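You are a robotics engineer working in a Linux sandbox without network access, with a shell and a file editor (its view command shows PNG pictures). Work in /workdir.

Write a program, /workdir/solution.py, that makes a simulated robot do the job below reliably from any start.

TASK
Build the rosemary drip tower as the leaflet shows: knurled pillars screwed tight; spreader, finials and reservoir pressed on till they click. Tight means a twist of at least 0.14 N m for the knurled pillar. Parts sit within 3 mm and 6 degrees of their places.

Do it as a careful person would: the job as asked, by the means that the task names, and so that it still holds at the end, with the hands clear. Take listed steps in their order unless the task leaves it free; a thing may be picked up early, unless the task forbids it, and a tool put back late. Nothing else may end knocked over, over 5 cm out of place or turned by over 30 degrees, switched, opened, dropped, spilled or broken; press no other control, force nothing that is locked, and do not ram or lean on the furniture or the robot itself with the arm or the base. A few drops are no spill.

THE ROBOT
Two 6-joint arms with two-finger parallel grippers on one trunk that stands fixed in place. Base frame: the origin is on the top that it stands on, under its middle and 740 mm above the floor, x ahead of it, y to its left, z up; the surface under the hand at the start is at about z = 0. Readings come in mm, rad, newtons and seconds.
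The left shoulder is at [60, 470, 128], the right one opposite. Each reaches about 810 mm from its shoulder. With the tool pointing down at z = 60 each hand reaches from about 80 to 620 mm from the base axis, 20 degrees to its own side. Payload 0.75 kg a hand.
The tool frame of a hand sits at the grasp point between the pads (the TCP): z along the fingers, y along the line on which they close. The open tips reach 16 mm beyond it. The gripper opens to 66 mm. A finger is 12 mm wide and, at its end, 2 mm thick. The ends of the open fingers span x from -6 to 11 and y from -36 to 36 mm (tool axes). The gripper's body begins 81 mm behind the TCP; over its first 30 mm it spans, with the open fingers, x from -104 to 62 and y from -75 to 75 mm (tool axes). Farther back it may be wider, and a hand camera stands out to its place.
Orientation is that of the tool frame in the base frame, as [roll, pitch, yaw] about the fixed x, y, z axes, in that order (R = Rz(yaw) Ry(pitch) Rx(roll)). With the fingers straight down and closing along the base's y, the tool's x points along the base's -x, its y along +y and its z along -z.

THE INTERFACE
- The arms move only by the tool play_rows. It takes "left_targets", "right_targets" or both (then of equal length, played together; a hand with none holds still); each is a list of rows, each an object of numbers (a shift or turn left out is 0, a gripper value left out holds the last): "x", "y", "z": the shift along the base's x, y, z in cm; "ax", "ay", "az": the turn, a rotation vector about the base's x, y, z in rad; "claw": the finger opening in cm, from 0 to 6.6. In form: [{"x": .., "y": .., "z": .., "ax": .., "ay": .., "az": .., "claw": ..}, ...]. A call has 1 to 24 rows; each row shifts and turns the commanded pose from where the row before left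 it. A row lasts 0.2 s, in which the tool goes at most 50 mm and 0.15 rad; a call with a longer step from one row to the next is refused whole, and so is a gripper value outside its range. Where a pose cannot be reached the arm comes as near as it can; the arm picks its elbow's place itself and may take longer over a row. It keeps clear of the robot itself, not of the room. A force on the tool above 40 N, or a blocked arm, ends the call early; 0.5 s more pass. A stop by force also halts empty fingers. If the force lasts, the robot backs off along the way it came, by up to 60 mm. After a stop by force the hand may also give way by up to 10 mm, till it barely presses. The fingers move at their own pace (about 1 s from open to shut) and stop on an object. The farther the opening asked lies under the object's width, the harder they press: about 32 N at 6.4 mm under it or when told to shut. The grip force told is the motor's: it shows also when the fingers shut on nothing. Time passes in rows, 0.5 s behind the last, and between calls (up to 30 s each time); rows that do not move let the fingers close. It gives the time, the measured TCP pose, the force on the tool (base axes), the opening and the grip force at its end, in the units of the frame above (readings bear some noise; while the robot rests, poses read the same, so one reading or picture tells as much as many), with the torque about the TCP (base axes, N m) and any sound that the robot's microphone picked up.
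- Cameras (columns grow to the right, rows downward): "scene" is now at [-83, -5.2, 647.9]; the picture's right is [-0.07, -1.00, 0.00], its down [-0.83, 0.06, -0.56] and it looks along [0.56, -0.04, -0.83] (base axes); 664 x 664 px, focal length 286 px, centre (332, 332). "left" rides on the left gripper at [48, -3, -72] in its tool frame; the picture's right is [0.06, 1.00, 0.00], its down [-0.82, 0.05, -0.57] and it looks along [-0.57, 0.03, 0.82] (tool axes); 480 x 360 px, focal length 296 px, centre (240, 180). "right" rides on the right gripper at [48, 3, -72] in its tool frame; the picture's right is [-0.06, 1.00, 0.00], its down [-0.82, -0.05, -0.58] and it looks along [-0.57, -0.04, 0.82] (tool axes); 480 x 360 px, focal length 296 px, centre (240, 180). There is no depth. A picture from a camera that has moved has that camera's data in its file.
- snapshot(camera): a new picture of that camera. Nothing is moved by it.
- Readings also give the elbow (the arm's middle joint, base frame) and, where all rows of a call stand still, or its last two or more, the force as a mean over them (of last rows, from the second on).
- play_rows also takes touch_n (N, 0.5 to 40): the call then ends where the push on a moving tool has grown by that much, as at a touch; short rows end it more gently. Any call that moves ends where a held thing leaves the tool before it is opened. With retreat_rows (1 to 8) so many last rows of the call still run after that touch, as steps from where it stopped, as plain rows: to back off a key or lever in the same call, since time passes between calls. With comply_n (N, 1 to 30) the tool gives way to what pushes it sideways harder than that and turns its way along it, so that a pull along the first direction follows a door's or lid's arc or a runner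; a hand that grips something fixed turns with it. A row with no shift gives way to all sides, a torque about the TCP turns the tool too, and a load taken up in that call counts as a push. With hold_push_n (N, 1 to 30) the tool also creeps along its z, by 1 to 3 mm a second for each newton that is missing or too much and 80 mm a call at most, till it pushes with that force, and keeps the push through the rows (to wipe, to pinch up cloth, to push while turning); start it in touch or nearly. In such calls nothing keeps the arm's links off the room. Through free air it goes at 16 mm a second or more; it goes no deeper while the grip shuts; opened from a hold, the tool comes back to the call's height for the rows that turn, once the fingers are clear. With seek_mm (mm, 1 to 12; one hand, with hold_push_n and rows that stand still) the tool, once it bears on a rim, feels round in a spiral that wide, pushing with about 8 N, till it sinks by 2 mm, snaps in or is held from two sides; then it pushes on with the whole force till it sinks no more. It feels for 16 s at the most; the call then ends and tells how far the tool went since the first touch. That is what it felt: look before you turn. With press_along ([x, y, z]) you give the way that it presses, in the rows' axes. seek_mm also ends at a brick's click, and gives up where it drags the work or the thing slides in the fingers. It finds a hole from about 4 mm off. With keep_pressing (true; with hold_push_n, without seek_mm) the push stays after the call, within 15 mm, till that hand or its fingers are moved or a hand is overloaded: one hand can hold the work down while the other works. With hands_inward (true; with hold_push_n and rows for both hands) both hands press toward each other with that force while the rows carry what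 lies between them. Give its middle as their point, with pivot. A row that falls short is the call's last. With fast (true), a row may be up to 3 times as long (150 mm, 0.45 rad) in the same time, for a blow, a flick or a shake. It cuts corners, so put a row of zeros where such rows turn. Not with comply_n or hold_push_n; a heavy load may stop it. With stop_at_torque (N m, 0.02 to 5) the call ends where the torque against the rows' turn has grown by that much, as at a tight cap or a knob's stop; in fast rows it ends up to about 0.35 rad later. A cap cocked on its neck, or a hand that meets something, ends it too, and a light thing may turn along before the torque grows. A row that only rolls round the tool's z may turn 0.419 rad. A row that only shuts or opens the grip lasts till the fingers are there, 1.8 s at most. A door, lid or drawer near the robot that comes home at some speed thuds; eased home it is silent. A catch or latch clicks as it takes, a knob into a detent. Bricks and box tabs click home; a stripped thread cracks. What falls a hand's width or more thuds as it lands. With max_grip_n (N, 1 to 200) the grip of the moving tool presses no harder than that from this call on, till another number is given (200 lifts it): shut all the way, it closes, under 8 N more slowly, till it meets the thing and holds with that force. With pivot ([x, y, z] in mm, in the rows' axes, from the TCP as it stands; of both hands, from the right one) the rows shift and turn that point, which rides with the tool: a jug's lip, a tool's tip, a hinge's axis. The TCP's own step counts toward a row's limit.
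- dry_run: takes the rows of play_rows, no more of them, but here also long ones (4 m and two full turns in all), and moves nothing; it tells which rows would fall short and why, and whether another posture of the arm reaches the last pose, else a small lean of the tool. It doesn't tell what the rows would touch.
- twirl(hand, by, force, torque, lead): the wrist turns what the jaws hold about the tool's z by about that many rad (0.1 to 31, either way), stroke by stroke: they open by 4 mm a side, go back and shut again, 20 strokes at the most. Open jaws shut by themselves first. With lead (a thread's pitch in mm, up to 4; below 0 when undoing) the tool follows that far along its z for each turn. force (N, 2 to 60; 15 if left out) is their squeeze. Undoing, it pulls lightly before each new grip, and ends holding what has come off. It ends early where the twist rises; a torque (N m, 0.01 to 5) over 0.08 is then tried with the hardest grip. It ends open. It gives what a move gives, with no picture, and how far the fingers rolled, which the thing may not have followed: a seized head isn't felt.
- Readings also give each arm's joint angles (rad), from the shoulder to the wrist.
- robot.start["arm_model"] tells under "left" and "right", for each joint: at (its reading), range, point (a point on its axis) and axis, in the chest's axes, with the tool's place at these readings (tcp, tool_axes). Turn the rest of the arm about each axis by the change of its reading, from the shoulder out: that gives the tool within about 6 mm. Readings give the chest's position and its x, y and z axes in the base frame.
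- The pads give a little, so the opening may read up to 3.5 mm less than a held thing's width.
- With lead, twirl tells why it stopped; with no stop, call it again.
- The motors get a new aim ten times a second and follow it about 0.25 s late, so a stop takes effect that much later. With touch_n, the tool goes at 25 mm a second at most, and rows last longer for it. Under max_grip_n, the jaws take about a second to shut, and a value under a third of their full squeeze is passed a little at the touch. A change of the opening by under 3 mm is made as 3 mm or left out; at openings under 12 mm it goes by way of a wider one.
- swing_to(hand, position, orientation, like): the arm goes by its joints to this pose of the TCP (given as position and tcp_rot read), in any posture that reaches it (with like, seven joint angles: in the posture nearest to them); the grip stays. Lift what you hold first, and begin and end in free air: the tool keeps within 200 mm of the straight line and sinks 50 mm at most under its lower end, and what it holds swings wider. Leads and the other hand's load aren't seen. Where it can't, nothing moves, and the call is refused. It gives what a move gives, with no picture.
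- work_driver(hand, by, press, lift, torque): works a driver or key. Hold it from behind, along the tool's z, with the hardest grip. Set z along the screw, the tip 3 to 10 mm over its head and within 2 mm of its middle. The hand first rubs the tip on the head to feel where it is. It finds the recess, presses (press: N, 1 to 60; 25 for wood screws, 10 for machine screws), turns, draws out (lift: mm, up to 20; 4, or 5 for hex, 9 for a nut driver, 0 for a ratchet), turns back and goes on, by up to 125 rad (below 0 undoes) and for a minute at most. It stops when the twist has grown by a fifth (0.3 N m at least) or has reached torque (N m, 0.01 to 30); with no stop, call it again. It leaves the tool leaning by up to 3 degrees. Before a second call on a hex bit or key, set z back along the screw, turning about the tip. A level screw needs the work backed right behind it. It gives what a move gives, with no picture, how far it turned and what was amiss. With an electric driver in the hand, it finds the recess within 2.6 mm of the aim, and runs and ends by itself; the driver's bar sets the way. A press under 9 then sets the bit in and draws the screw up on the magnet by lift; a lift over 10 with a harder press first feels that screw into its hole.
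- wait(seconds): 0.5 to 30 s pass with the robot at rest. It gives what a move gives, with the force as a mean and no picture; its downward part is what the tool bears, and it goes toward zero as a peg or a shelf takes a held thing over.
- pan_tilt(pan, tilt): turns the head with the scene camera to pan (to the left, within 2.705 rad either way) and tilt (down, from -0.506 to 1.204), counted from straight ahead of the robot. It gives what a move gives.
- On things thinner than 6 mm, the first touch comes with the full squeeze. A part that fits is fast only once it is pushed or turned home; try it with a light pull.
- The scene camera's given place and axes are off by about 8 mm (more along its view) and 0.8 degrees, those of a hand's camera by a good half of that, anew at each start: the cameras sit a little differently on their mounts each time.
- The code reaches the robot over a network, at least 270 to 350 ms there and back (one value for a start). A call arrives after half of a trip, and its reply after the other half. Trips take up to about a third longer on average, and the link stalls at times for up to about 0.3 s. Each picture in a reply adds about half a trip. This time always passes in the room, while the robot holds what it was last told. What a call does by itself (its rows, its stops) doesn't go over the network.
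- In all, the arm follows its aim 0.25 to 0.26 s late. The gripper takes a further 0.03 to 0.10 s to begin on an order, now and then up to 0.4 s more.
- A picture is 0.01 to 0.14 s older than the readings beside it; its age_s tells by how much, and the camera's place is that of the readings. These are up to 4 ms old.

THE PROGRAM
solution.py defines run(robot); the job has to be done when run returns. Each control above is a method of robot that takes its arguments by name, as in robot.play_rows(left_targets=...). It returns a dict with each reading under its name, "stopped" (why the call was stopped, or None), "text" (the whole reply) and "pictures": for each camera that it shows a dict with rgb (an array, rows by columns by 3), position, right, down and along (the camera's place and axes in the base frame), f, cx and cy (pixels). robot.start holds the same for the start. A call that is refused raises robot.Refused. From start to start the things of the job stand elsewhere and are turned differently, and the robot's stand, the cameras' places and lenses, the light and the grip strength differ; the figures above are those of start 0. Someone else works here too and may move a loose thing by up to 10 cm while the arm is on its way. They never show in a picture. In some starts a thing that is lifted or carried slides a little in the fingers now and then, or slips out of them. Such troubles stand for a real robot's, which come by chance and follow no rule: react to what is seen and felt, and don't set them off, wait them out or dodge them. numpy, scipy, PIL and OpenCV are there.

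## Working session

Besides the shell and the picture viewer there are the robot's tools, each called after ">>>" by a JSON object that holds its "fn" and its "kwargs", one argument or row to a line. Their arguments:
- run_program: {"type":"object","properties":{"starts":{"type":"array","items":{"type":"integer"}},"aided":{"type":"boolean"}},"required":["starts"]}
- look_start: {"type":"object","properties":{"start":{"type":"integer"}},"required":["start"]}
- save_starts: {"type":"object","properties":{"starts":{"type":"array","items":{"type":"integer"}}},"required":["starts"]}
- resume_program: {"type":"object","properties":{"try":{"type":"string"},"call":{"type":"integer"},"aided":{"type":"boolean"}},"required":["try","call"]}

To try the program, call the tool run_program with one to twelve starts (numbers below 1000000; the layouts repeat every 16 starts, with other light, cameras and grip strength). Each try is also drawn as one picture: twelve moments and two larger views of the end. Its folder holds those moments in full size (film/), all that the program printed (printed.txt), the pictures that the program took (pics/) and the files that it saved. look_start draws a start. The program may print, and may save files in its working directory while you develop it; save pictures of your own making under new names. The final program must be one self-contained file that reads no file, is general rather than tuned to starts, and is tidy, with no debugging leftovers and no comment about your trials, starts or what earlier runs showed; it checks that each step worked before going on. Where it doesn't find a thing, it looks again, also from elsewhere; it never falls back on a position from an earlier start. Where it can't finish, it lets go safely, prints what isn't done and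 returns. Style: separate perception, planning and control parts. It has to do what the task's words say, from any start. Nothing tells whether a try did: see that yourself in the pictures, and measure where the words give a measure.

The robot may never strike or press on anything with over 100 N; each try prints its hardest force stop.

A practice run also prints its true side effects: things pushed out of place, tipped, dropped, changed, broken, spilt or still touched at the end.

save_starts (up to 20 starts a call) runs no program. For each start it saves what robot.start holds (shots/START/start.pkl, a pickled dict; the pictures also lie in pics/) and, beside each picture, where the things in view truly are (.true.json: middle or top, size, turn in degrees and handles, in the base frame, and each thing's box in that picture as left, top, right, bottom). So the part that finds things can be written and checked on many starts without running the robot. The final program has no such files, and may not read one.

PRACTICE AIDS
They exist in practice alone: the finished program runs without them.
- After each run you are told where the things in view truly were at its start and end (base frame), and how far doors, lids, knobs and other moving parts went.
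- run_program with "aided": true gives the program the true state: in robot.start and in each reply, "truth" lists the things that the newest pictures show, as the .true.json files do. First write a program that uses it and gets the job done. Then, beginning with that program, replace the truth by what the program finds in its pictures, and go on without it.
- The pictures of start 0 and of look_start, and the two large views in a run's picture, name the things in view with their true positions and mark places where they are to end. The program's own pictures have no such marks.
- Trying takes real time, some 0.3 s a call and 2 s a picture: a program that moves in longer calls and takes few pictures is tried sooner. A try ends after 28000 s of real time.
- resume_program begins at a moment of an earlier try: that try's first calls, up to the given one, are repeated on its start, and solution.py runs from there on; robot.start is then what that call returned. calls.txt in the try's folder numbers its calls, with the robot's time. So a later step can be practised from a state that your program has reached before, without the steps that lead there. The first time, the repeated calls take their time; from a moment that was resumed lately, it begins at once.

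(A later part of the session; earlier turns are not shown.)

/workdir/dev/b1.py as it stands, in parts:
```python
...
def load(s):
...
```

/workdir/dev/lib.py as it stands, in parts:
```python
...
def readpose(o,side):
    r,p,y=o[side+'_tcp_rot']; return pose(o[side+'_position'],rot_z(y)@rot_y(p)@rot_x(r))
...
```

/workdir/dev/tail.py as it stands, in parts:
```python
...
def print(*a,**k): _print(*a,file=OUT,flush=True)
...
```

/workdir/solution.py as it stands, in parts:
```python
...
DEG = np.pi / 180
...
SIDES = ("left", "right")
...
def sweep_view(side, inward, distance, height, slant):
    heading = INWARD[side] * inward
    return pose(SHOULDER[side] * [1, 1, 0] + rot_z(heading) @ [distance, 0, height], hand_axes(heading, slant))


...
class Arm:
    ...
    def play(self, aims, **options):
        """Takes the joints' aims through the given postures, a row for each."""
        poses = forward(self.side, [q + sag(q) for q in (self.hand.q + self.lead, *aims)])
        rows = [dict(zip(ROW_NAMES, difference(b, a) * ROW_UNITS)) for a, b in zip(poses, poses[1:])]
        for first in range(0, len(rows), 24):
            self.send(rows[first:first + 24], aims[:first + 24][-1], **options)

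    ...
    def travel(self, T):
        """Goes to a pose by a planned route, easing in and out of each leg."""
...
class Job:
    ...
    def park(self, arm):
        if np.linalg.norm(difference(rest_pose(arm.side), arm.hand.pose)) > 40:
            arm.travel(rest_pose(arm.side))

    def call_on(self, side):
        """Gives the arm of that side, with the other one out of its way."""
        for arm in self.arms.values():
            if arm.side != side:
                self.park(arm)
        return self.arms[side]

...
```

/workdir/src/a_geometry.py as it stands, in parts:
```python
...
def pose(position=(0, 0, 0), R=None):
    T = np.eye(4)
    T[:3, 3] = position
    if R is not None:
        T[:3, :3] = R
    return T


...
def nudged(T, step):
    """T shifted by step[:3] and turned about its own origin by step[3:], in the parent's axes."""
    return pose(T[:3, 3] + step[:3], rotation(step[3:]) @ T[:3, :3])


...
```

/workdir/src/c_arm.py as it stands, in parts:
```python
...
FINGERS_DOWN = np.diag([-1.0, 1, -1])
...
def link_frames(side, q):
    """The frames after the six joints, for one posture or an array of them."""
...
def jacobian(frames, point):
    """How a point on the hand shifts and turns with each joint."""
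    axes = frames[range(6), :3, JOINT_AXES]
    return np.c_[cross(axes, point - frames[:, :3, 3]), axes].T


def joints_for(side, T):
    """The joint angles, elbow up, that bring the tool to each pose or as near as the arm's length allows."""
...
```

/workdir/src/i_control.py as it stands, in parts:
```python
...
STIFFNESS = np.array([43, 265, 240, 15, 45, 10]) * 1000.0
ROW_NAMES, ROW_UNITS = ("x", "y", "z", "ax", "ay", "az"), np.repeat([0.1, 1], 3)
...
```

>>> {"fn": "resume_program", "kwargs": {
  "try": "013_start0",
  "call": 130,
  "aided": true
}}

```text
start 0: the program ran to its end; ended at 820 s after 370 calls; force stops 1, the hardest at 40 N; side effects: drip spreader is still touched; drip chamber is still touched; picture: runs/014_start0/film.png
truly, at the start (base frame, mm): tower base middle [237.0, -35.0, 17.0], turned 91.0 degrees; drip saucer middle [69.0, -165.0, 7.0], turned -32.0 degrees; beaker middle [308.0, -307.0, 26.0], turned -44.0 degrees; plain pillar middle [436.0, 146.0, 58.0], turned -92.0 degrees; plain pillar middle [361.0, 148.0, 58.0], turned -92.0 degrees; dark shelf middle [391.0, -1.0, 16.0], turned -97.0 degrees; pale shelf middle [466.0, -10.0, 16.0], turned -97.0 degrees; herb chamber middle [565.0, -304.0, 31.0], turned -163.0 degrees; stem filter middle [272.0, -185.0, 35.0], turned -138.0 degrees; rosemary basket middle [340.0, 311.0, 27.0], turned 73.0 degrees; drip nozzle middle [451.0, -316.0, 46.0], turned -90.0 degrees; sealing ring middle [255.0, 148.0, 10.0], turned 1.0 degrees; reservoir lid middle [217.0, -426.0, 8.0], turned -27.0 degrees; vent stopper middle [451.0, -376.0, 41.0], turned -90.0 degrees; knurled pillar middle [440.0, 286.0, 63.0], turned -92.0 degrees; finial middle [102.0,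 93.0, 11.0], turned 145.0 degrees
truly, at the end (base frame, mm): tower base middle [238.0, -34.0, 17.0], turned 91.0 degrees; drip saucer middle [238.0, -33.0, 27.0], turned -62.0 degrees; beaker middle [237.0, -32.0, 51.0], turned -14.0 degrees; plain pillar middle [361.0, 148.0, 58.0], turned -92.0 degrees; dark shelf middle [238.0, -35.0, 112.0], turned -89.0 degrees; pale shelf middle [466.0, -10.0, 16.0], turned -97.0 degrees; herb chamber middle [238.0, -34.0, 115.0], turned -88.0 degrees; stem filter middle [238.0, -34.0, 132.0], turned -131.0 degrees; rosemary basket middle [272.0, -203.0, 19.0], turned -104.0 degrees; drip nozzle middle [451.0, -316.0, 46.0], turned -90.0 degrees; sealing ring middle [255.0, 148.0, 10.0], turned 1.0 degrees; reservoir lid middle [217.0, -426.0, 8.0], turned -27.0 degrees; vent stopper middle [451.0, -376.0, 41.0], turned -90.0 degrees; knurled pillar middle [239.0, -102.0, 75.0], turned -137.0 degrees; finial middle [102.0, 93.0, 11.0], turned 145.0 degrees; knurled pillar middle [236.0, 34.0, 75.0], turned -135.0 degrees
^^^^^^^^^^^^^^^^^^^^^^^^^^^^^^^^^^^^^^^^^^^^^^^^^^^^^
  File "solution.py", line 1494, in send
    raise Mishap(trouble)
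<run_path>.Mishap: stopped in row 2 (left hand): the force on the tool passed its limit at 40 N (the readings are from after the stop); the commanded pose is now the measured one

cpu 10 calls 500
```

```bash
cd /workdir && sed -e 's/| base err[^|]*z 0.0//' runs/014_start0/out.txt | cut -c1-170 | head -150
```

```text
== knurled pillar 0 call 130 cpu 1
knurled pillar left 24 t 55.6
    look 134 0.67/1.00   | knur err [ 4.9 -1.   0.2] tilt 0/0 z 8.0
    look 137 0.66/1.00   | knur err [ 4.8 -1.   0.2] tilt 0/0 z 8.0
  at grip [ 0.6  0.1 -2.7]
  width 18.4 13.6
    look 144 0.61/0.57   | knur err [ 4.2 -1.1  0.5] tilt 1/1 z 33.0
  place cost 0.043802128595840276
    look 147 0.57/0.56   | knur err [ 3.1 -0.4  1.1] tilt 1/1 z 63.0
    look 150 0.48/0.56   | knur err [2.3 0.3 0.9] tilt 0/0 z 41.0
    look 158 0.48/0.55   | knur err [ 2.7 -0.8  1.3] tilt 1/1 z 30.0
  at mouth [ 0.2 -0.6 11.1]
  lowered [ 0.2 -2.6 10.8] lag 5.7
    look 162 0.31/0.55   | knur err [ 2.4 -0.9  0.5] tilt 1/4 z 30.0
    look 165 0.42/1.00   | knur err [ 2.4 -3.   7.5] tilt 1/0 z 24.0
    look 171 0.35/1.00   | knur err [ 2.2 -2.8  7.5] tilt 1/0 z 24.0
  stroke 2.792258928320412 [ 241.5 -105.1  108. ] [-0.17, 0.2, 0.01] [-0.1, -0.7, 16.2]
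    look 183 0.33/1.00   | knur err [ 3.2 -2.8  8.5] tilt 1/0 z 23.0
  stroke 2.78794089745702 [ 241.7 -105.4  104.9] [-0.18, 0.16, 0.03] [1.5, 1.1, 17.9]
    look 198 0.30/1.00   | knur err [ 2.6 -3.8  9.5] tilt 1/0 z 22.0
  stroke 2.7833856092818743 [ 241.7 -104.4  102.6] [-0.18, 0.03, 0.04] [-0.5, -3.1, 13.3]
    look 209 0.28/1.00   | knur err [ 2.4 -3.7 10.5] tilt 1/0 z 21.0
   ! 214 [('stopped', 'stopped in row 24 (right hand): the torque grew by the amount asked; the commanded pose is now the measured one')]
   stopped in row 24 (right hand): the torque grew by the amount asked; the commanded pose is now the measured one
  stroke 0.6375759004070117 [ 243.5 -102.6  102.3] [0.0, 0.14, -0.13] [2.1, 2.5, -0.3]
    look 218 0.37/1.00   | knur err [ 2.9 -3.7 11.5] tilt 1/0 z 20.0
  seated [-0.3 -1.3 11.3] 0.6
== knurled pillar 1 call 218 cpu 3
knurled pillar left 12 t 260.2
    look 222 0.62/1.00  
    look 225 0.61/1.00  
  at grip [-0.4  0.7 -3.2]
  width 18.0 13.6
    look 232 0.67/0.52  
  place cost 0.05525561476111055
    look 234 0.55/0.52  
    look 238 0.52/0.52  
    look 247 0.51/0.52  
  at mouth [ 1.1  0.7 12.6]
  lowered [ 1.2 -1.5  8.1] lag 4.5
    look 252 0.33/0.53  
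    look 255 0.30/0.99  
    look 260 0.38/1.00  
  stroke 2.7895298303883598 [239.5  32.5 106.8] [0.23, -0.04, 0.03] [-2.7, -7.4, 14.2]
    look 272 0.29/1.00  
  stroke 2.784303718108448 [239.6  32.1 105.5] [-0.34, 0.03, 0.03] [2.7, 8.1, 19.4]
    look 283 0.29/1.00  
  stroke 2.789944025627442 [239.7  32.1 103.5] [0.36, -0.19, -0.01] [-3.5, -7.4, 12.8]
    look 294 0.32/1.00  
   ! 298 [('stopped', 'stopped in row 21 (right hand): the torque grew by the amount asked; the commanded pose is now the measured one')]
   stopped in row 21 (right hand): the torque grew by the amount asked; the commanded pose is now the measured one
  stroke 0.17469610751116466 [239.6  32.9 102.1] [-0.27, 0.22, -0.27] [4.8, 14.9, 6.4]
    look 302 0.35/1.00  
  seated [ 0.5 -0.7  7.8] 0.3
== dark shelf 0 call 302 cpu 5
dark shelf right 12 t 550.5
    look 305 0.77/0.73   | dark err [ 3.5 -1.2 -0.1] tilt 0/0 z 12.0
    look 309 0.75/0.72   | dark err [ 3.4 -1.2 -0.1] tilt 0/0 z 12.0
  at grip [-0.2 -0.4 -4.3]
  width 54.7 55.8
    look 317 0.85/0.68   | dark err [ 3.3 -1.8 -0.6] tilt 0/0 z 43.0
  place cost 0.04073506423392017
    look 319 0.88/0.68   | dark err [ 3.5 -1.4  0.1] tilt 1/1 z 173.0
    look 325 0.88/0.68   | dark err [ 3.7 -1.   0. ] tilt 1/1 z 144.0
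    look 330 0.91/0.68   | dark err [ 2.8 -1.3 -0.2] tilt 0/0 z 139.0
  at mouth [-0.2  0.2 23.9]
  lowered [ 1.   2.3 21.7] lag 3.8
    look 334 0.92/0.68   | dark err [ 3.6 -1.2  0.2] tilt 0/0 z 137.0
    look 337 0.07/0.73   | dark err [ 3.8 -1.7 29.2] tilt 0/0 z 108.0
  seated [ 0.6  1.3 21.4] 0.2
== chamber 0 call 337 cpu 6
chamber right 12 t 597.3
    look 340 0.77/1.00   | cham err [ 3.2 -2.4  0.1] tilt 0/0 z 0.0
    look 343 0.74/1.00   | cham err [ 3.1 -2.4  0.1] tilt 0/0 z 0.0
  at grip [-0.2 -1.  -5.2]
  width 51.0 52.2
    look 355 0.66/0.79   | cham err [ 2.8 -2.9 -0.5] tilt 1/1 z 24.0
  place cost 4.331432925194484
    look 357 0.67/0.78   | cham err [ 3.5 -1.1 -0.9] tilt 0/0 z 177.0
    look 362 0.66/0.78   | cham err [ 3.  -1.  -0.3] tilt 0/0 z 154.0
    look 366 0.67/0.78   | cham err [ 3.4 -1.2 -0.8] tilt 1/0 z 149.0
  at mouth [-0.4  0.2 35.4]
  lowered [-0.3 -0.2 11.5] lag 3.5
    look 377 0.65/0.68   | cham err [ 3.1 -0.7 -0.2] tilt 0/0 z 124.0
    look 380 0.19/0.94   | cham err [ 2.1 -6.7 23.8] tilt 0/16 z 93.0
  seated [-0.6 -0.8 11. ] 0.5
== filter 0 call 380 cpu 7
filter right 12 t 656.2
    look 383 0.70/1.00   | filt err [ 3.2 -2.1  0.5] tilt 0/0 z 0.0
    look 386 0.69/1.00   | filt err [ 3.2 -2.1  0.6] tilt 0/0 z 0.0
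  at grip [-0.7 -0.1 -0.9]
  width 7.1 8
    look 394 0.75/0.85   | filt err [ 2.7 -1.2  0.6] tilt 0/0 z 35.0
  place cost 3.362568236261446
    look 396 0.63/0.85   | filt err [ 3.1 -1.4  0.9] tilt 1/1 z 216.0
    look 400 0.41/0.51   | filt err [ 3.4 -0.6  0.7] tilt 1/1 z 153.0
    look 409 0.49/0.72   | filt err [ 3.4 -1.2  0.2] tilt 0/0 z 160.0
  at mouth [ 0.2 -0.2 23.8]
  lowered [-0.6  0.1  6.5] lag 3.7
    look 418 0.39/0.42   | filt err [ 3.5 -1.3  0.9] tilt 0/0 z 142.0
    look 421 0.24/0.58   | filt err [ 1.5 -5.3 28.9] tilt 0/2 z 114.0
  seated [-0.5  0.1  6.4] 0.5
== basket 0 call 421 cpu 8
basket left 24 t 437.4
    look 425 0.70/0.96  | bask err [ 4.4 -0.5 -0.4] tilt 0/0 z 8.0 
    look 428 0.72/1.00  | bask err [ 4.4 -0.5 -0.4] tilt 0/0 z 8.0 
  at grip [-0.2 -0.6 -1. ]
  width 40.8 42.8
    look 436 0.72/0.82  | bask err [ 4.5 -0.7  0.3] tilt 1/0 z 37.0 
  place cost 3.1830927972613647
    look 438 0.70/0.82  | bask err [ 3.5 -1.3 -0.1] tilt 0/1 z 244.0 
    look 441 0.70/0.82  | bask err [ 2.7 -1.1 -0.2] tilt 1/1 z 218.0 
    look 450 0.70/0.82  | bask err [ 2.9 -1.1  0.1] tilt 0/0 z 217.0 
  at mouth [ 0.2  0.2 51.5]
  lowered [ 0.5 -0.8 17.9] lag 4.8
    look 463 0.73/0.65  | bask err [ 3.2 -1.3  0.1] tilt 0/1 z 182.0 
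   ! 464 [('heard', 'thud')]
    look 466 0.05/0.94  | bask err [-31.8 166.6 182.2] tilt 0/0 z 0.0 
  seated [-0.4  0.9 17.5] 0.2
== spreader 0 call 466 cpu 10
spreader left 24 t 771.0
    look 469 0.66/1.00  
    look 472 0.62/1.00  
  at grip [-0.4  0.5 -1.4]
  width 34.7 35.8
    look 478 0.59/0.75  
  place cost 4.996870897587733
    look 480 0.59/0.75  
    look 483 0.82/0.51  
    look 492 0.84/0.51  
  at mouth [-0.1  0.4 14.3]
  lowered [ 0.4 -1.3 15.5] lag 4.2
   press 8 [0.9 1.3 1. ] [-4.2, 15.2, -6.2] 0
   press 12 [  0.8   2.  -16.2] [0.6, -2.2, 4.9] 0
   press 16 [  1.    2.  -34.7] [2.7, -6.2, 12.1] 0
   press 20 [ -2.    0.7 -43.7] [3.0, -10.8, 21.8] 0
   press 24 [ -0.3   5.9 -64.8] [5.1, -12.3, 18.3] 0
   press 28 [  0.9   3.3 -67. ] [4.5, -12.1, 35.7] 0
   ! 500 [('stopped', 'stopped in row 2 (left hand): the force on the tool passed its limit at 40 N (the readings are from after the stop); the commanded pose is now the 
Traceback (most recent call last):
  File "solution.py", line 1821, in run
    job.build()
    ~~~~~~~~~^^
  File "solution.py", line 1752, in build
    self.fit(step, number)
    ~~~~~~~~^^^^^^^^^^^^^^
  File "solution.py", line 1812, in fit
    return _fit(s,step,number)
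  File "solution.py", line 1740, in fit
    self.place(arm, body, step, number, carry.grip.opening)
```

View /workdir/runs/014_start0/film.png

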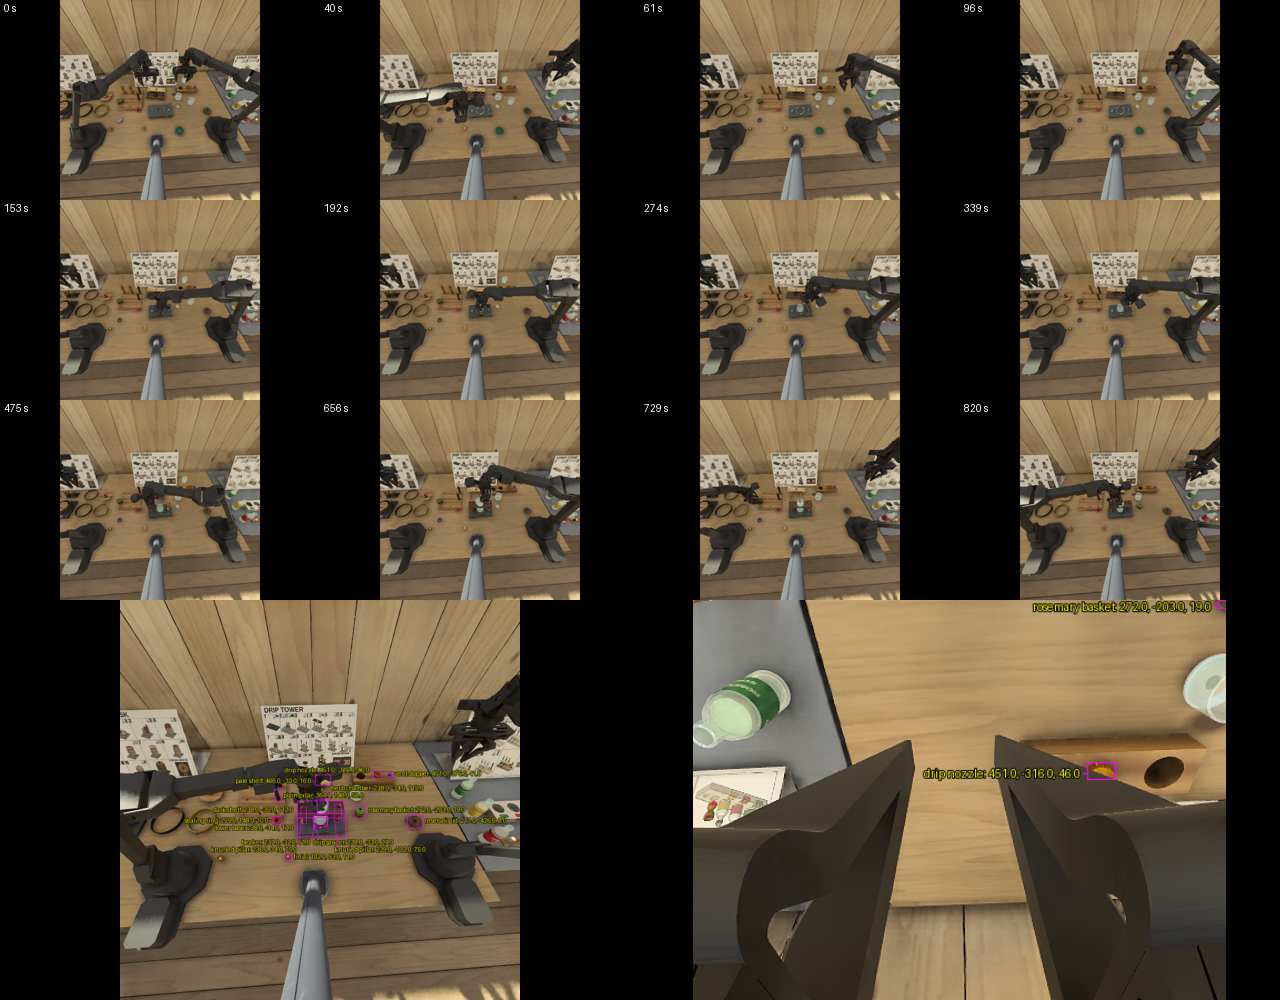

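```bash
cd /workdir
cat > dev/c1.py <<'E'
from lib import *
def series(runs,side):
    LOG=[]
    for r in runs: L=pickle.load(open(f'/workdir/runs/{r}/log.pkl','rb'))[0]; LOG+=L if not LOG else L[1:]
    C=readpose(LOG[0][3],side); C=pose(C[:3,3]+[0,0,9],FINGERS_DOWN); out=[]
    for n,name,kw,o in LOG[1:]:
        rows=kw.get(side+'_targets')
        if not rows: continue
        for r in rows: C=nudged(C,np.array([r.get(k,0) for k in ROW_NAMES])/ROW_UNITS)
        M=readpose(o,side)
        if o['stopped']: C=M
        out.append((n,joints_for(side,C),joints_for(side,M),len(rows),o['stopped'],np.array(o[side+'_wrist_force']),'claw' in rows[0],C,M,np.array(o[side+'_torque'])))
    return out
if __name__=='__main__':
    np.set_printoptions(precision=1,formatter={'float':lambda x:'%6.1f'%x})
    S=series(sys.argv[4:],sys.argv[1])
    for a,b in zip(S,S[1:]):
        if int(sys.argv[2])<=b[0]<=int(sys.argv[3]): print(b[0],'%2d'%b[3],'dc',np.clip((b[1]-a[1])*1e3,-99,99)[:5],'dm',np.clip((b[2]-a[2])*1e3,-99,99)[:5],'c-m',(b[1]-b[2])[:5]*1e3,'Fz %.0f'%b[5][2],'STOP' if b[4] else '')
E
cd dev; python3 c1.py right 303 376 013_start0 014_start0
```

```text
303 10 dc [ -99.0  -48.2   99.0   81.0  -99.0] dm [ -99.0  -24.9   99.0   94.5  -99.0] c-m [   7.3  -23.9   11.5  -15.4  -17.6] Fz -0 
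304  1 dc [   0.0    0.0    0.0    0.0    0.0] dm [  -1.0   -2.2    4.1   -1.9   -4.3] c-m [   8.2  -21.7    7.4  -13.5  -13.4] Fz 2 
306  4 dc [   7.2   26.6   12.4    5.4  -47.2] dm [   7.6    0.2   11.1    6.0  -47.0] c-m [   7.8    4.7    8.7  -14.2  -13.6] Fz 4 
307  3 dc [   0.4    7.7   39.7    1.6  -47.2] dm [   0.0    3.8   39.6    2.1  -45.4] c-m [   8.1    8.7    8.7  -14.6  -15.3] Fz 5 
308  1 dc [   0.3    0.5    6.3    0.2   -6.8] dm [   0.2    2.1    4.9    0.9   -7.8] c-m [   8.2    7.1   10.1  -15.3  -14.3] Fz 4 
310  3 dc [   2.8   41.9  -21.5    0.2   -1.7] dm [   4.6   35.8   -3.0   -0.3   -8.7] c-m [   6.4   13.2   -8.3  -14.8   -7.3] Fz 1 
311  2 dc [   0.0   24.5  -26.8    0.3    3.9] dm [   0.6   22.5  -18.0    0.2    1.5] c-m [   5.8   15.1  -17.1  -14.7   -4.9] Fz 0 
312  1 dc [   0.2   11.5  -13.1    0.2   -1.0] dm [   0.2   18.2  -26.5    0.3    2.7] c-m [   5.7    8.4   -3.8  -14.7   -8.5] Fz 1 
313  1 dc [  -0.1   -6.7   14.5    0.3   -7.6] dm [  -0.0    0.6   -1.1   -0.0    0.5] c-m [   5.7    1.1   11.8  -14.4  -16.7] Fz 3 
314  1 dc [  -0.1   -7.3   15.5    0.3   -8.1] dm [  -0.6   -2.0   19.6    1.8  -13.4] c-m [   6.3   -4.2    7.7  -15.8  -11.4] Fz 2 
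315  1 dc [   0.0    0.0    0.0    0.0    0.0] dm [  -5.5   -1.2    2.7    1.4   -7.9] c-m [  11.8   -2.9    5.0  -17.2   -3.5] Fz 2 
316  6 dc [  -5.2  -55.8  -57.8   -4.4   79.8] dm [   0.3  -24.4  -57.8    0.1   85.4] c-m [   6.2  -34.3    5.0  -21.7   -9.0] Fz -7 
318 11 dc [  99.0  -99.0   99.0  -21.7   89.6] dm [  99.0  -99.0   99.0  -24.3   98.3] c-m [  10.6  -23.5   22.2  -19.1  -17.8] Fz 2 
320  4 dc [   0.6    9.2   56.9    3.1  -58.9] dm [   1.7   -2.4   63.8   -2.0  -59.6] c-m [   9.4  -11.9   15.3  -14.0  -17.1] Fz 2 
321  2 dc [  -0.8   13.4   13.5    4.8  -21.3] dm [   0.1   -0.1   16.7    2.0  -27.1] c-m [   8.5    1.7   12.1  -11.2  -11.4] Fz 4 
322  1 dc [   0.4    3.6   13.4    0.3  -17.0] dm [  -0.2    0.4   14.2    3.0  -15.5] c-m [   9.2    4.9   11.4  -13.9  -12.9] Fz 4 
323  1 dc [  -0.4    2.1    1.1    0.2   -3.1] dm [  -0.4    0.6    0.5    1.1   -2.8] c-m [   9.2    6.4   11.9  -14.9  -13.3] Fz 4 
324  1 dc [  -0.3    0.6    2.3    0.1   -2.8] dm [   0.3   -0.1    2.6   -0.8   -0.7] c-m [   8.7    7.1   11.5  -14.0  -15.4] Fz 3 
326  1 dc [  -1.3   12.2   -9.3    1.9   10.9] dm [  -0.3    9.8    2.0    1.4    5.7] c-m [   7.7    9.5    0.2  -13.4  -10.2] Fz -4 
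327  1 dc [  -1.1    6.7   -9.8    0.8    4.6] dm [   0.2    1.7   -4.6   -0.1    2.8] c-m [   6.4   14.4   -5.0  -12.5   -8.5] Fz -4 
328  1 dc [  -1.0    4.3   -4.1    0.2   -0.2] dm [  -0.1    6.9   -5.2    0.0    0.6] c-m [   5.5   11.9   -3.9  -12.3   -9.3] Fz -4 
329  1 dc [  -0.9   -0.1    0.1    0.2    0.0] dm [  -0.1    0.4   -0.9    0.0    0.5] c-m [   4.8   11.4   -2.9  -12.1   -9.8] Fz -1 
331  1 dc [  -0.5    1.8    7.5    0.3   -9.3] dm [  -0.8    0.3    0.5   -0.1   -6.6] c-m [   5.1   12.9    4.2  -11.7  -12.5] Fz 3 
332  1 dc [   0.2   -0.8   11.6    0.2  -10.6] dm [   1.1    3.6    2.1   -1.2   -8.7] c-m [   4.2    8.5   13.6  -10.2  -14.5] Fz 4 
333  1 dc [   0.0   -2.7   -9.1   -0.3   11.7] dm [  -0.0    0.1    0.3    0.1    4.1] c-m [   4.2    5.7    4.2  -10.6   -6.9] Fz -1 
335  1 dc [   0.0    0.0    0.0    0.0    0.0] dm [  -0.3   -0.1    0.4   -0.4    0.6] c-m [   4.5    5.9    3.7  -10.1   -7.5] Fz -2 
336  5 dc [  -2.7  -72.3  -47.7  -11.3   91.2] dm [  -3.6  -46.3  -43.1   -3.4   88.6] c-m [   5.4  -20.2   -0.9  -18.1   -4.9] Fz -6 
338 19 dc [ -99.0   99.0  -99.0  -95.3  -99.0] dm [ -99.0   99.0  -99.0  -99.0  -96.6] c-m [  -0.7   15.6    1.3   -2.9   -8.5] Fz 5 
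339  1 dc [   0.0    0.0    0.0    0.0    0.0] dm [  -0.2    0.2    1.4    0.0   -1.6] c-m [  -0.5   15.4   -0.1   -3.0   -6.9] Fz 4 
341  7 dc [  -0.2   55.7   30.0    7.0  -75.8] dm [   1.1   55.5   28.3    5.3  -74.0] c-m [  -1.8   15.6    1.7   -1.2   -8.7] Fz 5 
342  1 dc [  -0.3   -1.3    5.1    0.0   -3.8] dm [  -0.4   -0.7    7.4    2.2   -6.8] c-m [  -1.8   15.0   -0.6   -3.5   -5.7] Fz 4 
344  3 dc [  -1.4   31.8    2.2    1.9  -30.8] dm [  -0.3   25.5    9.4   -0.2  -35.9] c-m [  -2.8   21.3   -7.9   -1.4   -0.6] Fz 4 
345  2 dc [  -1.3   20.3   -3.9    2.0  -12.5] dm [  -0.5   20.6    5.2    0.5  -22.9] c-m [  -3.6   20.9  -17.0    0.1    9.8] Fz 2 
346  1 dc [  -1.0    7.1   -8.4    1.7    3.1] dm [   0.0   13.0   -7.5    0.3   10.5] c-m [  -4.7   15.0  -17.8    1.6    2.5] Fz -0 
347  1 dc [  -0.5    6.7  -12.2    0.2    5.4] dm [  -0.1    7.7  -17.8   -0.1    8.1] c-m [  -5.1   14.1  -12.3    1.8   -0.3] Fz -0 
348  1 dc [  -0.4   -2.4    4.4    0.1   -2.0] dm [   0.1    0.3   -0.9   -0.0    0.6] c-m [  -5.7   11.3   -6.9    1.9   -2.8] Fz 1 
349  1 dc [  -0.5   -2.8    5.1    0.1   -2.3] dm [  -2.5    0.0    1.0    0.5   -1.1] c-m [  -3.8    8.5   -2.8    1.5   -4.1] Fz 2 
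350  1 dc [   1.7   -2.5    4.6   -0.4   -2.0] dm [  -0.4   -0.1    5.8    0.4   -5.7] c-m [  -1.7    6.1   -4.0    0.7   -0.3] Fz 2 
351  1 dc [   1.9   -0.8    1.5   -0.4   -0.6] dm [   0.5    0.4    2.2   -0.1    0.5] c-m [  -0.3    4.9   -4.7    0.5   -1.4] Fz 3 
352  1 dc [   1.5    1.5   -2.7   -0.3    1.2] dm [  -0.2    0.0    0.3    0.0   -0.3] c-m [   1.3    6.4   -7.8    0.2    0.2] Fz 2 
353  1 dc [   0.0    0.0    0.0    0.0    0.0] dm [   0.3   -0.4    1.2   -0.3   -1.8] c-m [   1.1    6.8   -9.0    0.5    2.0] Fz -0 
354  6 dc [  -1.0  -43.4  -61.9   -3.8   91.4] dm [   0.6  -18.4  -54.0    1.1   85.4] c-m [  -0.5  -18.3  -16.9   -4.4    8.0] Fz -8 
356 20 dc [  99.0  -99.0   -0.4   71.8   99.0] dm [  99.0  -99.0  -39.4   79.9   99.0] c-m [   9.4  -26.1   22.0  -12.6  -12.3] Fz 2 
358  3 dc [   2.5   -4.0   58.2   -1.2  -49.5] dm [   0.9   -8.1   64.9   -0.6  -51.7] c-m [  11.0  -22.0   15.4  -13.2  -10.2] Fz 4 
359  2 dc [   1.7    2.8   18.1   -0.7  -19.9] dm [   1.0   -2.5   19.1   -0.4  -21.2] c-m [  11.7  -16.7   14.4  -13.5   -8.8] Fz 4 
360  1 dc [   0.7    0.9    6.2   -0.1   -7.1] dm [   1.2    1.1    1.2   -0.0   -3.4] c-m [  11.2  -16.9   19.4  -13.5  -12.5] Fz 0 
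361  1 dc [  -0.5   -0.8    6.1    0.1   -5.2] dm [   0.5   -1.6    5.3    0.1   -0.4] c-m [  10.2  -16.1   20.1  -13.5  -17.3] Fz 3 
363  1 dc [  -0.7    4.4    4.4   -0.8   -6.3] dm [  -0.6    0.5    8.6    0.5   -8.9] c-m [  10.0  -12.2   15.9  -14.8  -14.7] Fz 4 
364  1 dc [  -0.2    4.1    3.9   -1.1   -5.6] dm [  -0.4   -0.8    3.5    0.3   -5.9] c-m [  10.2   -7.2   16.3  -16.1  -14.4] Fz 3 
365  1 dc [  -0.4    1.1    6.7    0.2   -7.8] dm [   0.3   -0.4    7.9   -0.5   -9.9] c-m [   9.4   -5.7   15.1  -15.4  -12.3] Fz 4 
367  1 dc [  -0.7    0.4    9.5    0.2   -9.8] dm [   0.7    0.6   10.2   -0.1   -8.7] c-m [   8.0   -5.9   14.4  -15.1  -13.4] Fz 3 
368  1 dc [  -1.2    1.3    8.1    0.3   -9.3] dm [  -0.8   -0.3    7.3    1.2  -10.9] c-m [   7.6   -4.3   15.2  -16.0  -11.9] Fz 5 
369  1 dc [  -0.0    0.7    8.9    0.1   -9.7] dm [   0.4   -0.6   11.9   -0.8   -9.6] c-m [   7.2   -3.0   12.2  -15.1  -12.0] Fz 4 
370  1 dc [  -0.0    0.9    8.8    0.1   -9.6] dm [  -0.1   -0.2    8.3    0.5   -7.9] c-m [   7.3   -1.9   12.7  -15.5  -13.7] Fz 3 
371  1 dc [  -0.0    0.9    8.7    0.1   -9.6] dm [   0.4    0.5    4.5   -1.1   -7.8] c-m [   6.9   -1.5   16.8  -14.2  -15.5] Fz 4 
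372  1 dc [  -0.0    1.0    8.6    0.1   -9.6] dm [  -0.3   -0.8   13.5    0.3  -12.7] c-m [   7.1    0.3   11.9  -14.4  -12.4] Fz 3 
373  1 dc [  -0.0    1.1    8.4    0.1   -9.5] dm [  -0.9    0.4    9.7    1.2  -11.8] c-m [   8.0    1.0   10.6  -15.4  -10.1] Fz 3 
374  1 dc [  -0.0    1.2    8.3    0.1   -9.5] dm [   0.6   -1.5   10.6   -1.8   -9.9] c-m [   7.4    3.7    8.4  -13.5   -9.7] Fz 5 
375  1 dc [  -0.0    1.3    8.2    0.1   -9.5] dm [  -0.0    1.5    4.9    0.6   -7.3] c-m [   7.4    3.5   11.7  -13.9  -11.8] Fz 4 
376  1 dc [   0.0   -1.5   -9.7   -0.2   11.2] dm [  -0.0    1.2   -0.6   -0.1    7.1] c-m [   7.4    0.8    2.5  -14.0   -7.7] Fz -4 
```

```bash
cd /workdir/dev && cat > c2.py <<'E'
from c1 import *
S=series(sys.argv[4:],sys.argv[1]); S=[s for s in S if int(sys.argv[2])<=s[0]<=int(sys.argv[3])]
H=150; im=np.full((5*H,1400,3),255,np.uint8)
tau=[]
for s in S:
    F=link_frames(sys.argv[1],s[2]); tau.append(-jacobian(F,F[-1][:3,3]).T@np.r_[s[5],s[9]*1000])
tau=np.array(tau)/STIFFNESS*1e3; cm=np.array([s[1]-s[2] for s in S])*1e3; dm=np.diff([s[2] for s in S],axis=0,prepend=[S[0][2]])*1e3
x=np.linspace(10,1390,len(S)).astype(int)
for j,sc in enumerate((5,2,3,4,4)):
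    y0=j*H+H//2; cv2.line(im,(0,y0),(1400,y0),(200,200,200))
    for v,c in ((cm[:,j]-np.median(cm[:,j]-tau[:,j]),(255,0,0)),(tau[:,j],(0,0,255))): cv2.polylines(im,[np.c_[x,y0-np.clip(v*sc,-74,74)].astype(np.int32)],False,c,1,cv2.LINE_AA)
    for k in range(len(S)): cv2.line(im,(x[k],y0),(x[k],int(y0-np.clip(dm[k,j],-10,10)*sc)),(0,160,0),2)
cv2.imwrite('/tmp/m.jpg',im)
E
python3 c2.py right 303 420 013_start0 014_start0
```

```text
(no output)
```

View /tmp/m.jpg

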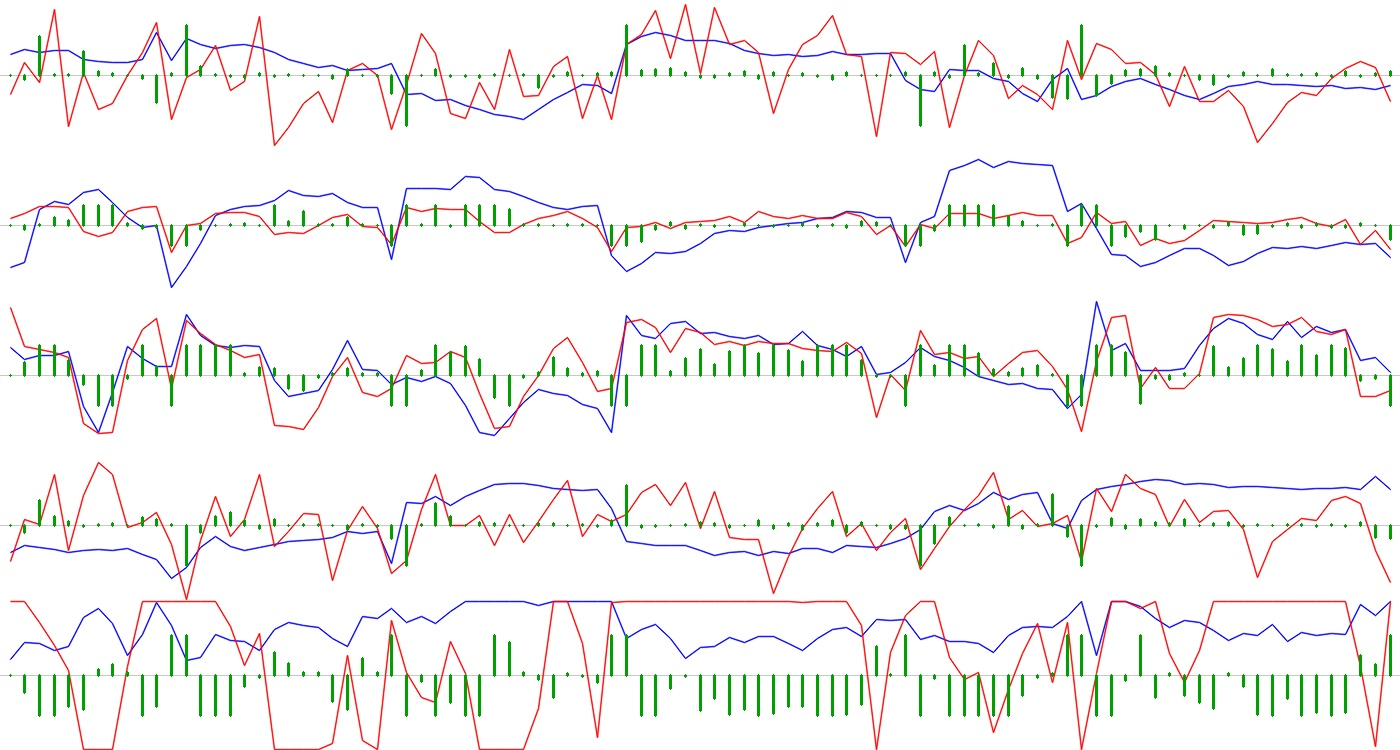

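```bash
cd /workdir && cat > dev/e8.py <<'E'
def build(self):
    rng=np.random.default_rng(1)
    for arm in self.arms.values(): self.park(arm)
    for k,(r,z,sl) in enumerate([(250,170,0),(350,160,12),(480,150,0),(560,160,24),(500,290,24),(620,220,41),(420,240,12),(540,170,12)]):
        arm=self.call_on(SIDES[k//4]); arm.travel(sweep_view(arm.side,60*DEG,r,z,sl*DEG))
        c=arm.hand.q+arm.lead; q0=c.copy(); d=np.ones(6); A=np.array([3,12,10,4,6,3])/1000
        for i in range(44):
            d=np.where((rng.random(6)<.2)|(d*(c-q0)>3*A),-d,d); c=c+d*A*rng.random(6)*(1+2*(rng.random(6)<.2))
            arm.play([c]*(1 if i<22 else 4))
Job.build=build
E
./mk; cat dev/e8.py >> solution.py
```

```text
(no output)
```

>>> {"fn": "run_program", "kwargs": {
  "starts": [0,1,2,4],
  "aided": true
}}

```text
start 0: the program ran to its end; ended at 534 s after 363 calls; force stops 0; side effects: none; picture: runs/015_start0/film.png
truly, at the start (base frame, mm): tower base middle [237.0, -35.0, 17.0], turned 91.0 degrees; drip saucer middle [69.0, -165.0, 7.0], turned -32.0 degrees; beaker middle [308.0, -307.0, 26.0], turned -44.0 degrees; plain pillar middle [436.0, 146.0, 58.0], turned -92.0 degrees; plain pillar middle [361.0, 148.0, 58.0], turned -92.0 degrees; dark shelf middle [391.0, -1.0, 16.0], turned -97.0 degrees; pale shelf middle [466.0, -10.0, 16.0], turned -97.0 degrees; herb chamber middle [565.0, -304.0, 31.0], turned -163.0 degrees; stem filter middle [272.0, -185.0, 35.0], turned -138.0 degrees; rosemary basket middle [340.0, 311.0, 27.0], turned 73.0 degrees; drip nozzle middle [451.0, -316.0, 46.0], turned -90.0 degrees; sealing ring middle [255.0, 148.0, 10.0], turned 1.0 degrees; reservoir lid middle [217.0, -426.0, 8.0], turned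 -27.0 degrees; vent stopper middle [451.0, -376.0, 41.0], turned -90.0 degrees; knurled pillar middle [440.0, 286.0, 63.0], turned -92.0 degrees; finial middle [102.0, 93.0, 11.0], turned 145.0 degrees
truly, at the end (base frame, mm): tower base middle [237.0, -35.0, 17.0], turned 91.0 degrees; drip saucer middle [69.0, -165.0, 7.0], turned -32.0 degrees; beaker middle [308.0, -307.0, 26.0], turned -44.0 degrees; plain pillar middle [436.0, 146.0, 58.0], turned -92.0 degrees; plain pillar middle [361.0, 148.0, 58.0], turned -92.0 degrees; dark shelf middle [391.0, -1.0, 16.0], turned -97.0 degrees; pale shelf middle [466.0, -10.0, 16.0], turned -97.0 degrees; herb chamber middle [565.0, -304.0, 31.0], turned -163.0 degrees; stem filter middle [272.0, -185.0, 35.0], turned -138.0 degrees; rosemary basket middle [340.0, 311.0, 27.0], turned 73.0 degrees; drip nozzle middle [451.0, -316.0, 46.0], turned -90.0 degrees; sealing ring middle [255.0, 148.0, 10.0], turned 1.0 degrees; reservoir lid middle [217.0, -426.0, 8.0], turned -27.0 degrees; vent stopper middle [451.0, -376.0, 41.0], turned -90.0 degrees; knurled pillar middle [440.0, 286.0, 63.0], turned -92.0 degrees; finial middle [102.0, 93.0, 11.0], turned 145.0 degrees
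cpu 1 calls 363

start 1: the program ran to its end; ended at 535 s after 363 calls; force stops 0; side effects: none; picture: runs/015_start1/film.png
truly, at the start (base frame, mm): tower base middle [291.0, -17.0, 17.0], turned -93.0 degrees; drip saucer middle [172.0, -233.0, 7.0], turned -66.0 degrees; beaker middle [298.0, -223.0, 26.0], turned 76.0 degrees; plain pillar middle [471.0, 191.0, 58.0], turned -88.0 degrees; plain pillar middle [396.0, 188.0, 58.0], turned -88.0 degrees; dark shelf middle [404.0, -10.0, 16.0], turned -90.0 degrees; pale shelf middle [480.0, -10.0, 16.0], turned -90.0 degrees; herb chamber middle [381.0, -225.0, 31.0], turned -108.0 degrees; stem filter middle [200.0, -423.0, 35.0], turned -10.0 degrees; rosemary basket middle [81.0, 263.0, 19.0], turned -16.0 degrees; drip nozzle middle [466.0, -229.0, 46.0], turned -87.0 degrees; sealing ring middle [412.0, 150.0, 9.0], turned -178.0 degrees; reservoir lid middle [415.0, -429.0, 8.0], turned 26.0 degrees; vent stopper middle [469.0, -289.0, 41.0], turned -87.0 degrees; knurled pillar middle [465.0, 331.0, 63.0], turned -88.0 degrees; finial middle [123.0, -4.0, 11.0], turned 76.0 degrees
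truly, at the end (base frame, mm): tower base middle [291.0, -17.0, 17.0], turned -93.0 degrees; drip saucer middle [172.0, -233.0, 7.0], turned -66.0 degrees; beaker middle [298.0, -223.0, 26.0], turned 76.0 degrees; plain pillar middle [471.0, 191.0, 58.0], turned -88.0 degrees; plain pillar middle [396.0, 188.0, 58.0], turned -88.0 degrees; dark shelf middle [404.0, -10.0, 16.0], turned -90.0 degrees; pale shelf middle [480.0, -10.0, 16.0], turned -90.0 degrees; herb chamber middle [381.0, -225.0, 31.0], turned -108.0 degrees; stem filter middle [200.0, -423.0, 35.0], turned -10.0 degrees; rosemary basket middle [81.0, 263.0, 19.0], turned -16.0 degrees; drip nozzle middle [466.0, -229.0, 46.0], turned -87.0 degrees; sealing ring middle [412.0, 150.0, 9.0], turned -178.0 degrees; reservoir lid middle [415.0, -429.0, 8.0], turned 26.0 degrees; vent stopper middle [469.0, -289.0, 41.0], turned -87.0 degrees; knurled pillar middle [465.0, 331.0, 63.0], turned -88.0 degrees; finial middle [123.0, -4.0, 11.0], turned 76.0 degrees
cpu 1 calls 363

start 2: the program ran to its end; ended at 484 s after 363 calls; force stops 0; side effects: none; picture: runs/015_start2/film.png
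truly, at the start (base frame, mm): tower base middle [216.0, -88.0, 17.0], turned -90.0 degrees; drip saucer middle [88.0, -157.0, 7.0], turned -86.0 degrees; beaker middle [323.0, -410.0, 26.0], turned 54.0 degrees; plain pillar middle [370.0, 55.0, 58.0], turned -90.0 degrees; plain pillar middle [295.0, 55.0, 58.0], turned -90.0 degrees; dark shelf middle [338.0, -139.0, 16.0], turned -88.0 degrees; pale shelf middle [414.0, -135.0, 16.0], turned -88.0 degrees; herb chamber middle [518.0, -393.0, 31.0], turned 133.0 degrees; stem filter middle [278.0, -551.0, 35.0], turned 143.0 degrees; rosemary basket middle [479.0, 173.0, 19.0], turned 142.0 degrees; drip nozzle middle [405.0, -365.0, 46.0], turned -90.0 degrees; sealing ring middle [152.0, 226.0, 4.0], turned -169.0 degrees; reservoir lid middle [118.0, -313.0, 8.0], turned -90.0 degrees; vent stopper middle [405.0, -425.0, 41.0], turned -90.0 degrees; knurled pillar middle [370.0, 195.0, 63.0], turned -90.0 degrees; finial middle [80.0, 140.0, 11.0], turned -141.0 degrees
truly, at the end (base frame, mm): tower base middle [216.0, -88.0, 17.0], turned -90.0 degrees; drip saucer middle [88.0, -157.0, 7.0], turned -86.0 degrees; beaker middle [323.0, -410.0, 26.0], turned 54.0 degrees; plain pillar middle [370.0, 55.0, 58.0], turned -90.0 degrees; plain pillar middle [295.0, 55.0, 58.0], turned -90.0 degrees; dark shelf middle [338.0, -139.0, 16.0], turned -88.0 degrees; pale shelf middle [414.0, -135.0, 16.0], turned -88.0 degrees; herb chamber middle [518.0, -393.0, 31.0], turned 133.0 degrees; stem filter middle [278.0, -551.0, 35.0], turned 143.0 degrees; rosemary basket middle [479.0, 173.0, 19.0], turned 142.0 degrees; drip nozzle middle [405.0, -365.0, 46.0], turned -90.0 degrees; sealing ring middle [152.0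, 226.0, 4.0], turned -169.0 degrees; reservoir lid middle [118.0, -313.0, 8.0], turned -90.0 degrees; vent stopper middle [405.0, -425.0, 41.0], turned -90.0 degrees; knurled pillar middle [370.0, 195.0, 63.0], turned -90.0 degrees; finial middle [80.0, 140.0, 11.0], turned -141.0 degrees
cpu 1 calls 363

start 4: the program ran to its end; ended at 488 s after 363 calls; force stops 0; side effects: none; picture: runs/015_start4/film.png
truly, at the start (base frame, mm): tower base middle [269.0, 11.0, 17.0], turned -98.0 degrees; drip saucer middle [227.0, -187.0, 7.0], turned 77.0 degrees; beaker middle [281.0, -371.0, 26.0], turned 177.0 degrees; plain pillar middle [420.0, 205.0, 58.0], turned -90.0 degrees; plain pillar middle [345.0, 205.0, 58.0], turned -90.0 degrees; dark shelf middle [393.0, 46.0, 16.0], turned -86.0 degrees; pale shelf middle [469.0, 51.0, 16.0], turned -86.0 degrees; herb chamber middle [349.0, -202.0, 31.0], turned -3.0 degrees; stem filter middle [536.0, -349.0, 35.0], turned 63.0 degrees; rosemary basket middle [506.0, 381.0, 19.0], turned 144.0 degrees; drip nozzle middle [434.0, -189.0, 46.0], turned -96.0 degrees; sealing ring middle [473.0, 191.0, 4.0], turned -34.0 degrees; reservoir lid middle [561.0, -252.0, 8.0], turned 31.0 degrees; vent stopper middle [428.0, -248.0, 41.0], turned -96.0 degrees; knurled pillar middle [420.0, 345.0, 63.0], turned -90.0 degrees; finial middle [174.0, 158.0, 11.0], turned 76.0 degrees
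truly, at the end (base frame, mm): tower base middle [269.0, 11.0, 17.0], turned -98.0 degrees; drip saucer middle [227.0, -187.0, 7.0], turned 77.0 degrees; beaker middle [281.0, -371.0, 26.0], turned 177.0 degrees; plain pillar middle [420.0, 205.0, 58.0], turned -90.0 degrees; plain pillar middle [345.0, 205.0, 58.0], turned -90.0 degrees; dark shelf middle [393.0, 46.0, 16.0], turned -86.0 degrees; pale shelf middle [469.0, 51.0, 16.0], turned -86.0 degrees; herb chamber middle [349.0, -202.0, 31.0], turned -3.0 degrees; stem filter middle [536.0, -349.0, 35.0], turned 63.0 degrees; rosemary basket middle [506.0, 381.0, 19.0], turned 144.0 degrees; drip nozzle middle [434.0, -189.0, 46.0], turned -96.0 degrees; sealing ring middle [473.0, 191.0, 4.0], turned -34.0 degrees; reservoir lid middle [561.0, -252.0, 8.0], turned 31.0 degrees; vent stopper middle [428.0, -248.0, 41.0], turned -96.0 degrees; knurled pillar middle [420.0, 345.0, 63.0], turned -90.0 degrees; finial middle [174.0, 158.0, 11.0], turned 76.0 degrees
cpu 1 calls 363
```

```bash
cd /workdir/dev && cat > c3.py <<'E'
from c1 import *
def blocks(run):
    out=[]
    for side in SIDES:
        S=series([run],side); cur=[]
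        for a,b in zip(S,S[1:]):
            if abs(b[1]-a[1]).max()<.05: cur.append((b[1]-a[2],b[2]-a[2],b[1]-a[1],b[3],b[2],b[5]))
            elif cur: out.append(cur); cur=[]
        if cur: out.append(cur)
    return [[np.array(x) for x in zip(*b)] for b in out]
if __name__=='__main__':
    B=blocks(sys.argv[1]); Z=170; im=np.full((6*Z,8*Z,3),255,np.uint8)
    for k,(e,dm,dc,n,q,F) in enumerate(B):
        for j,sc in enumerate((8,1.7,2,5,3.5,8)):
            o=np.array([k*Z+Z//2,j*Z+Z//2]); cv2.line(im,o-[80,0],o+[80,0],(200,200,200)); cv2.line(im,o-[0,80],o+[0,80],(200,200,200)); cv2.line(im,o+[-80,80],o+[80,-80],(230,230,230))
            for x,y,m in zip(e[:,j],dm[:,j],n): cv2.circle(im,(o+np.clip(np.array([x,-y])*1e3*sc,-83,83)).astype(int),2,(255,0,0) if m==1 else (0,0,255),-1)
    cv2.imwrite('/tmp/m.jpg',im)
E
python3 c3.py 015_start0
```

```text
(no output)
```

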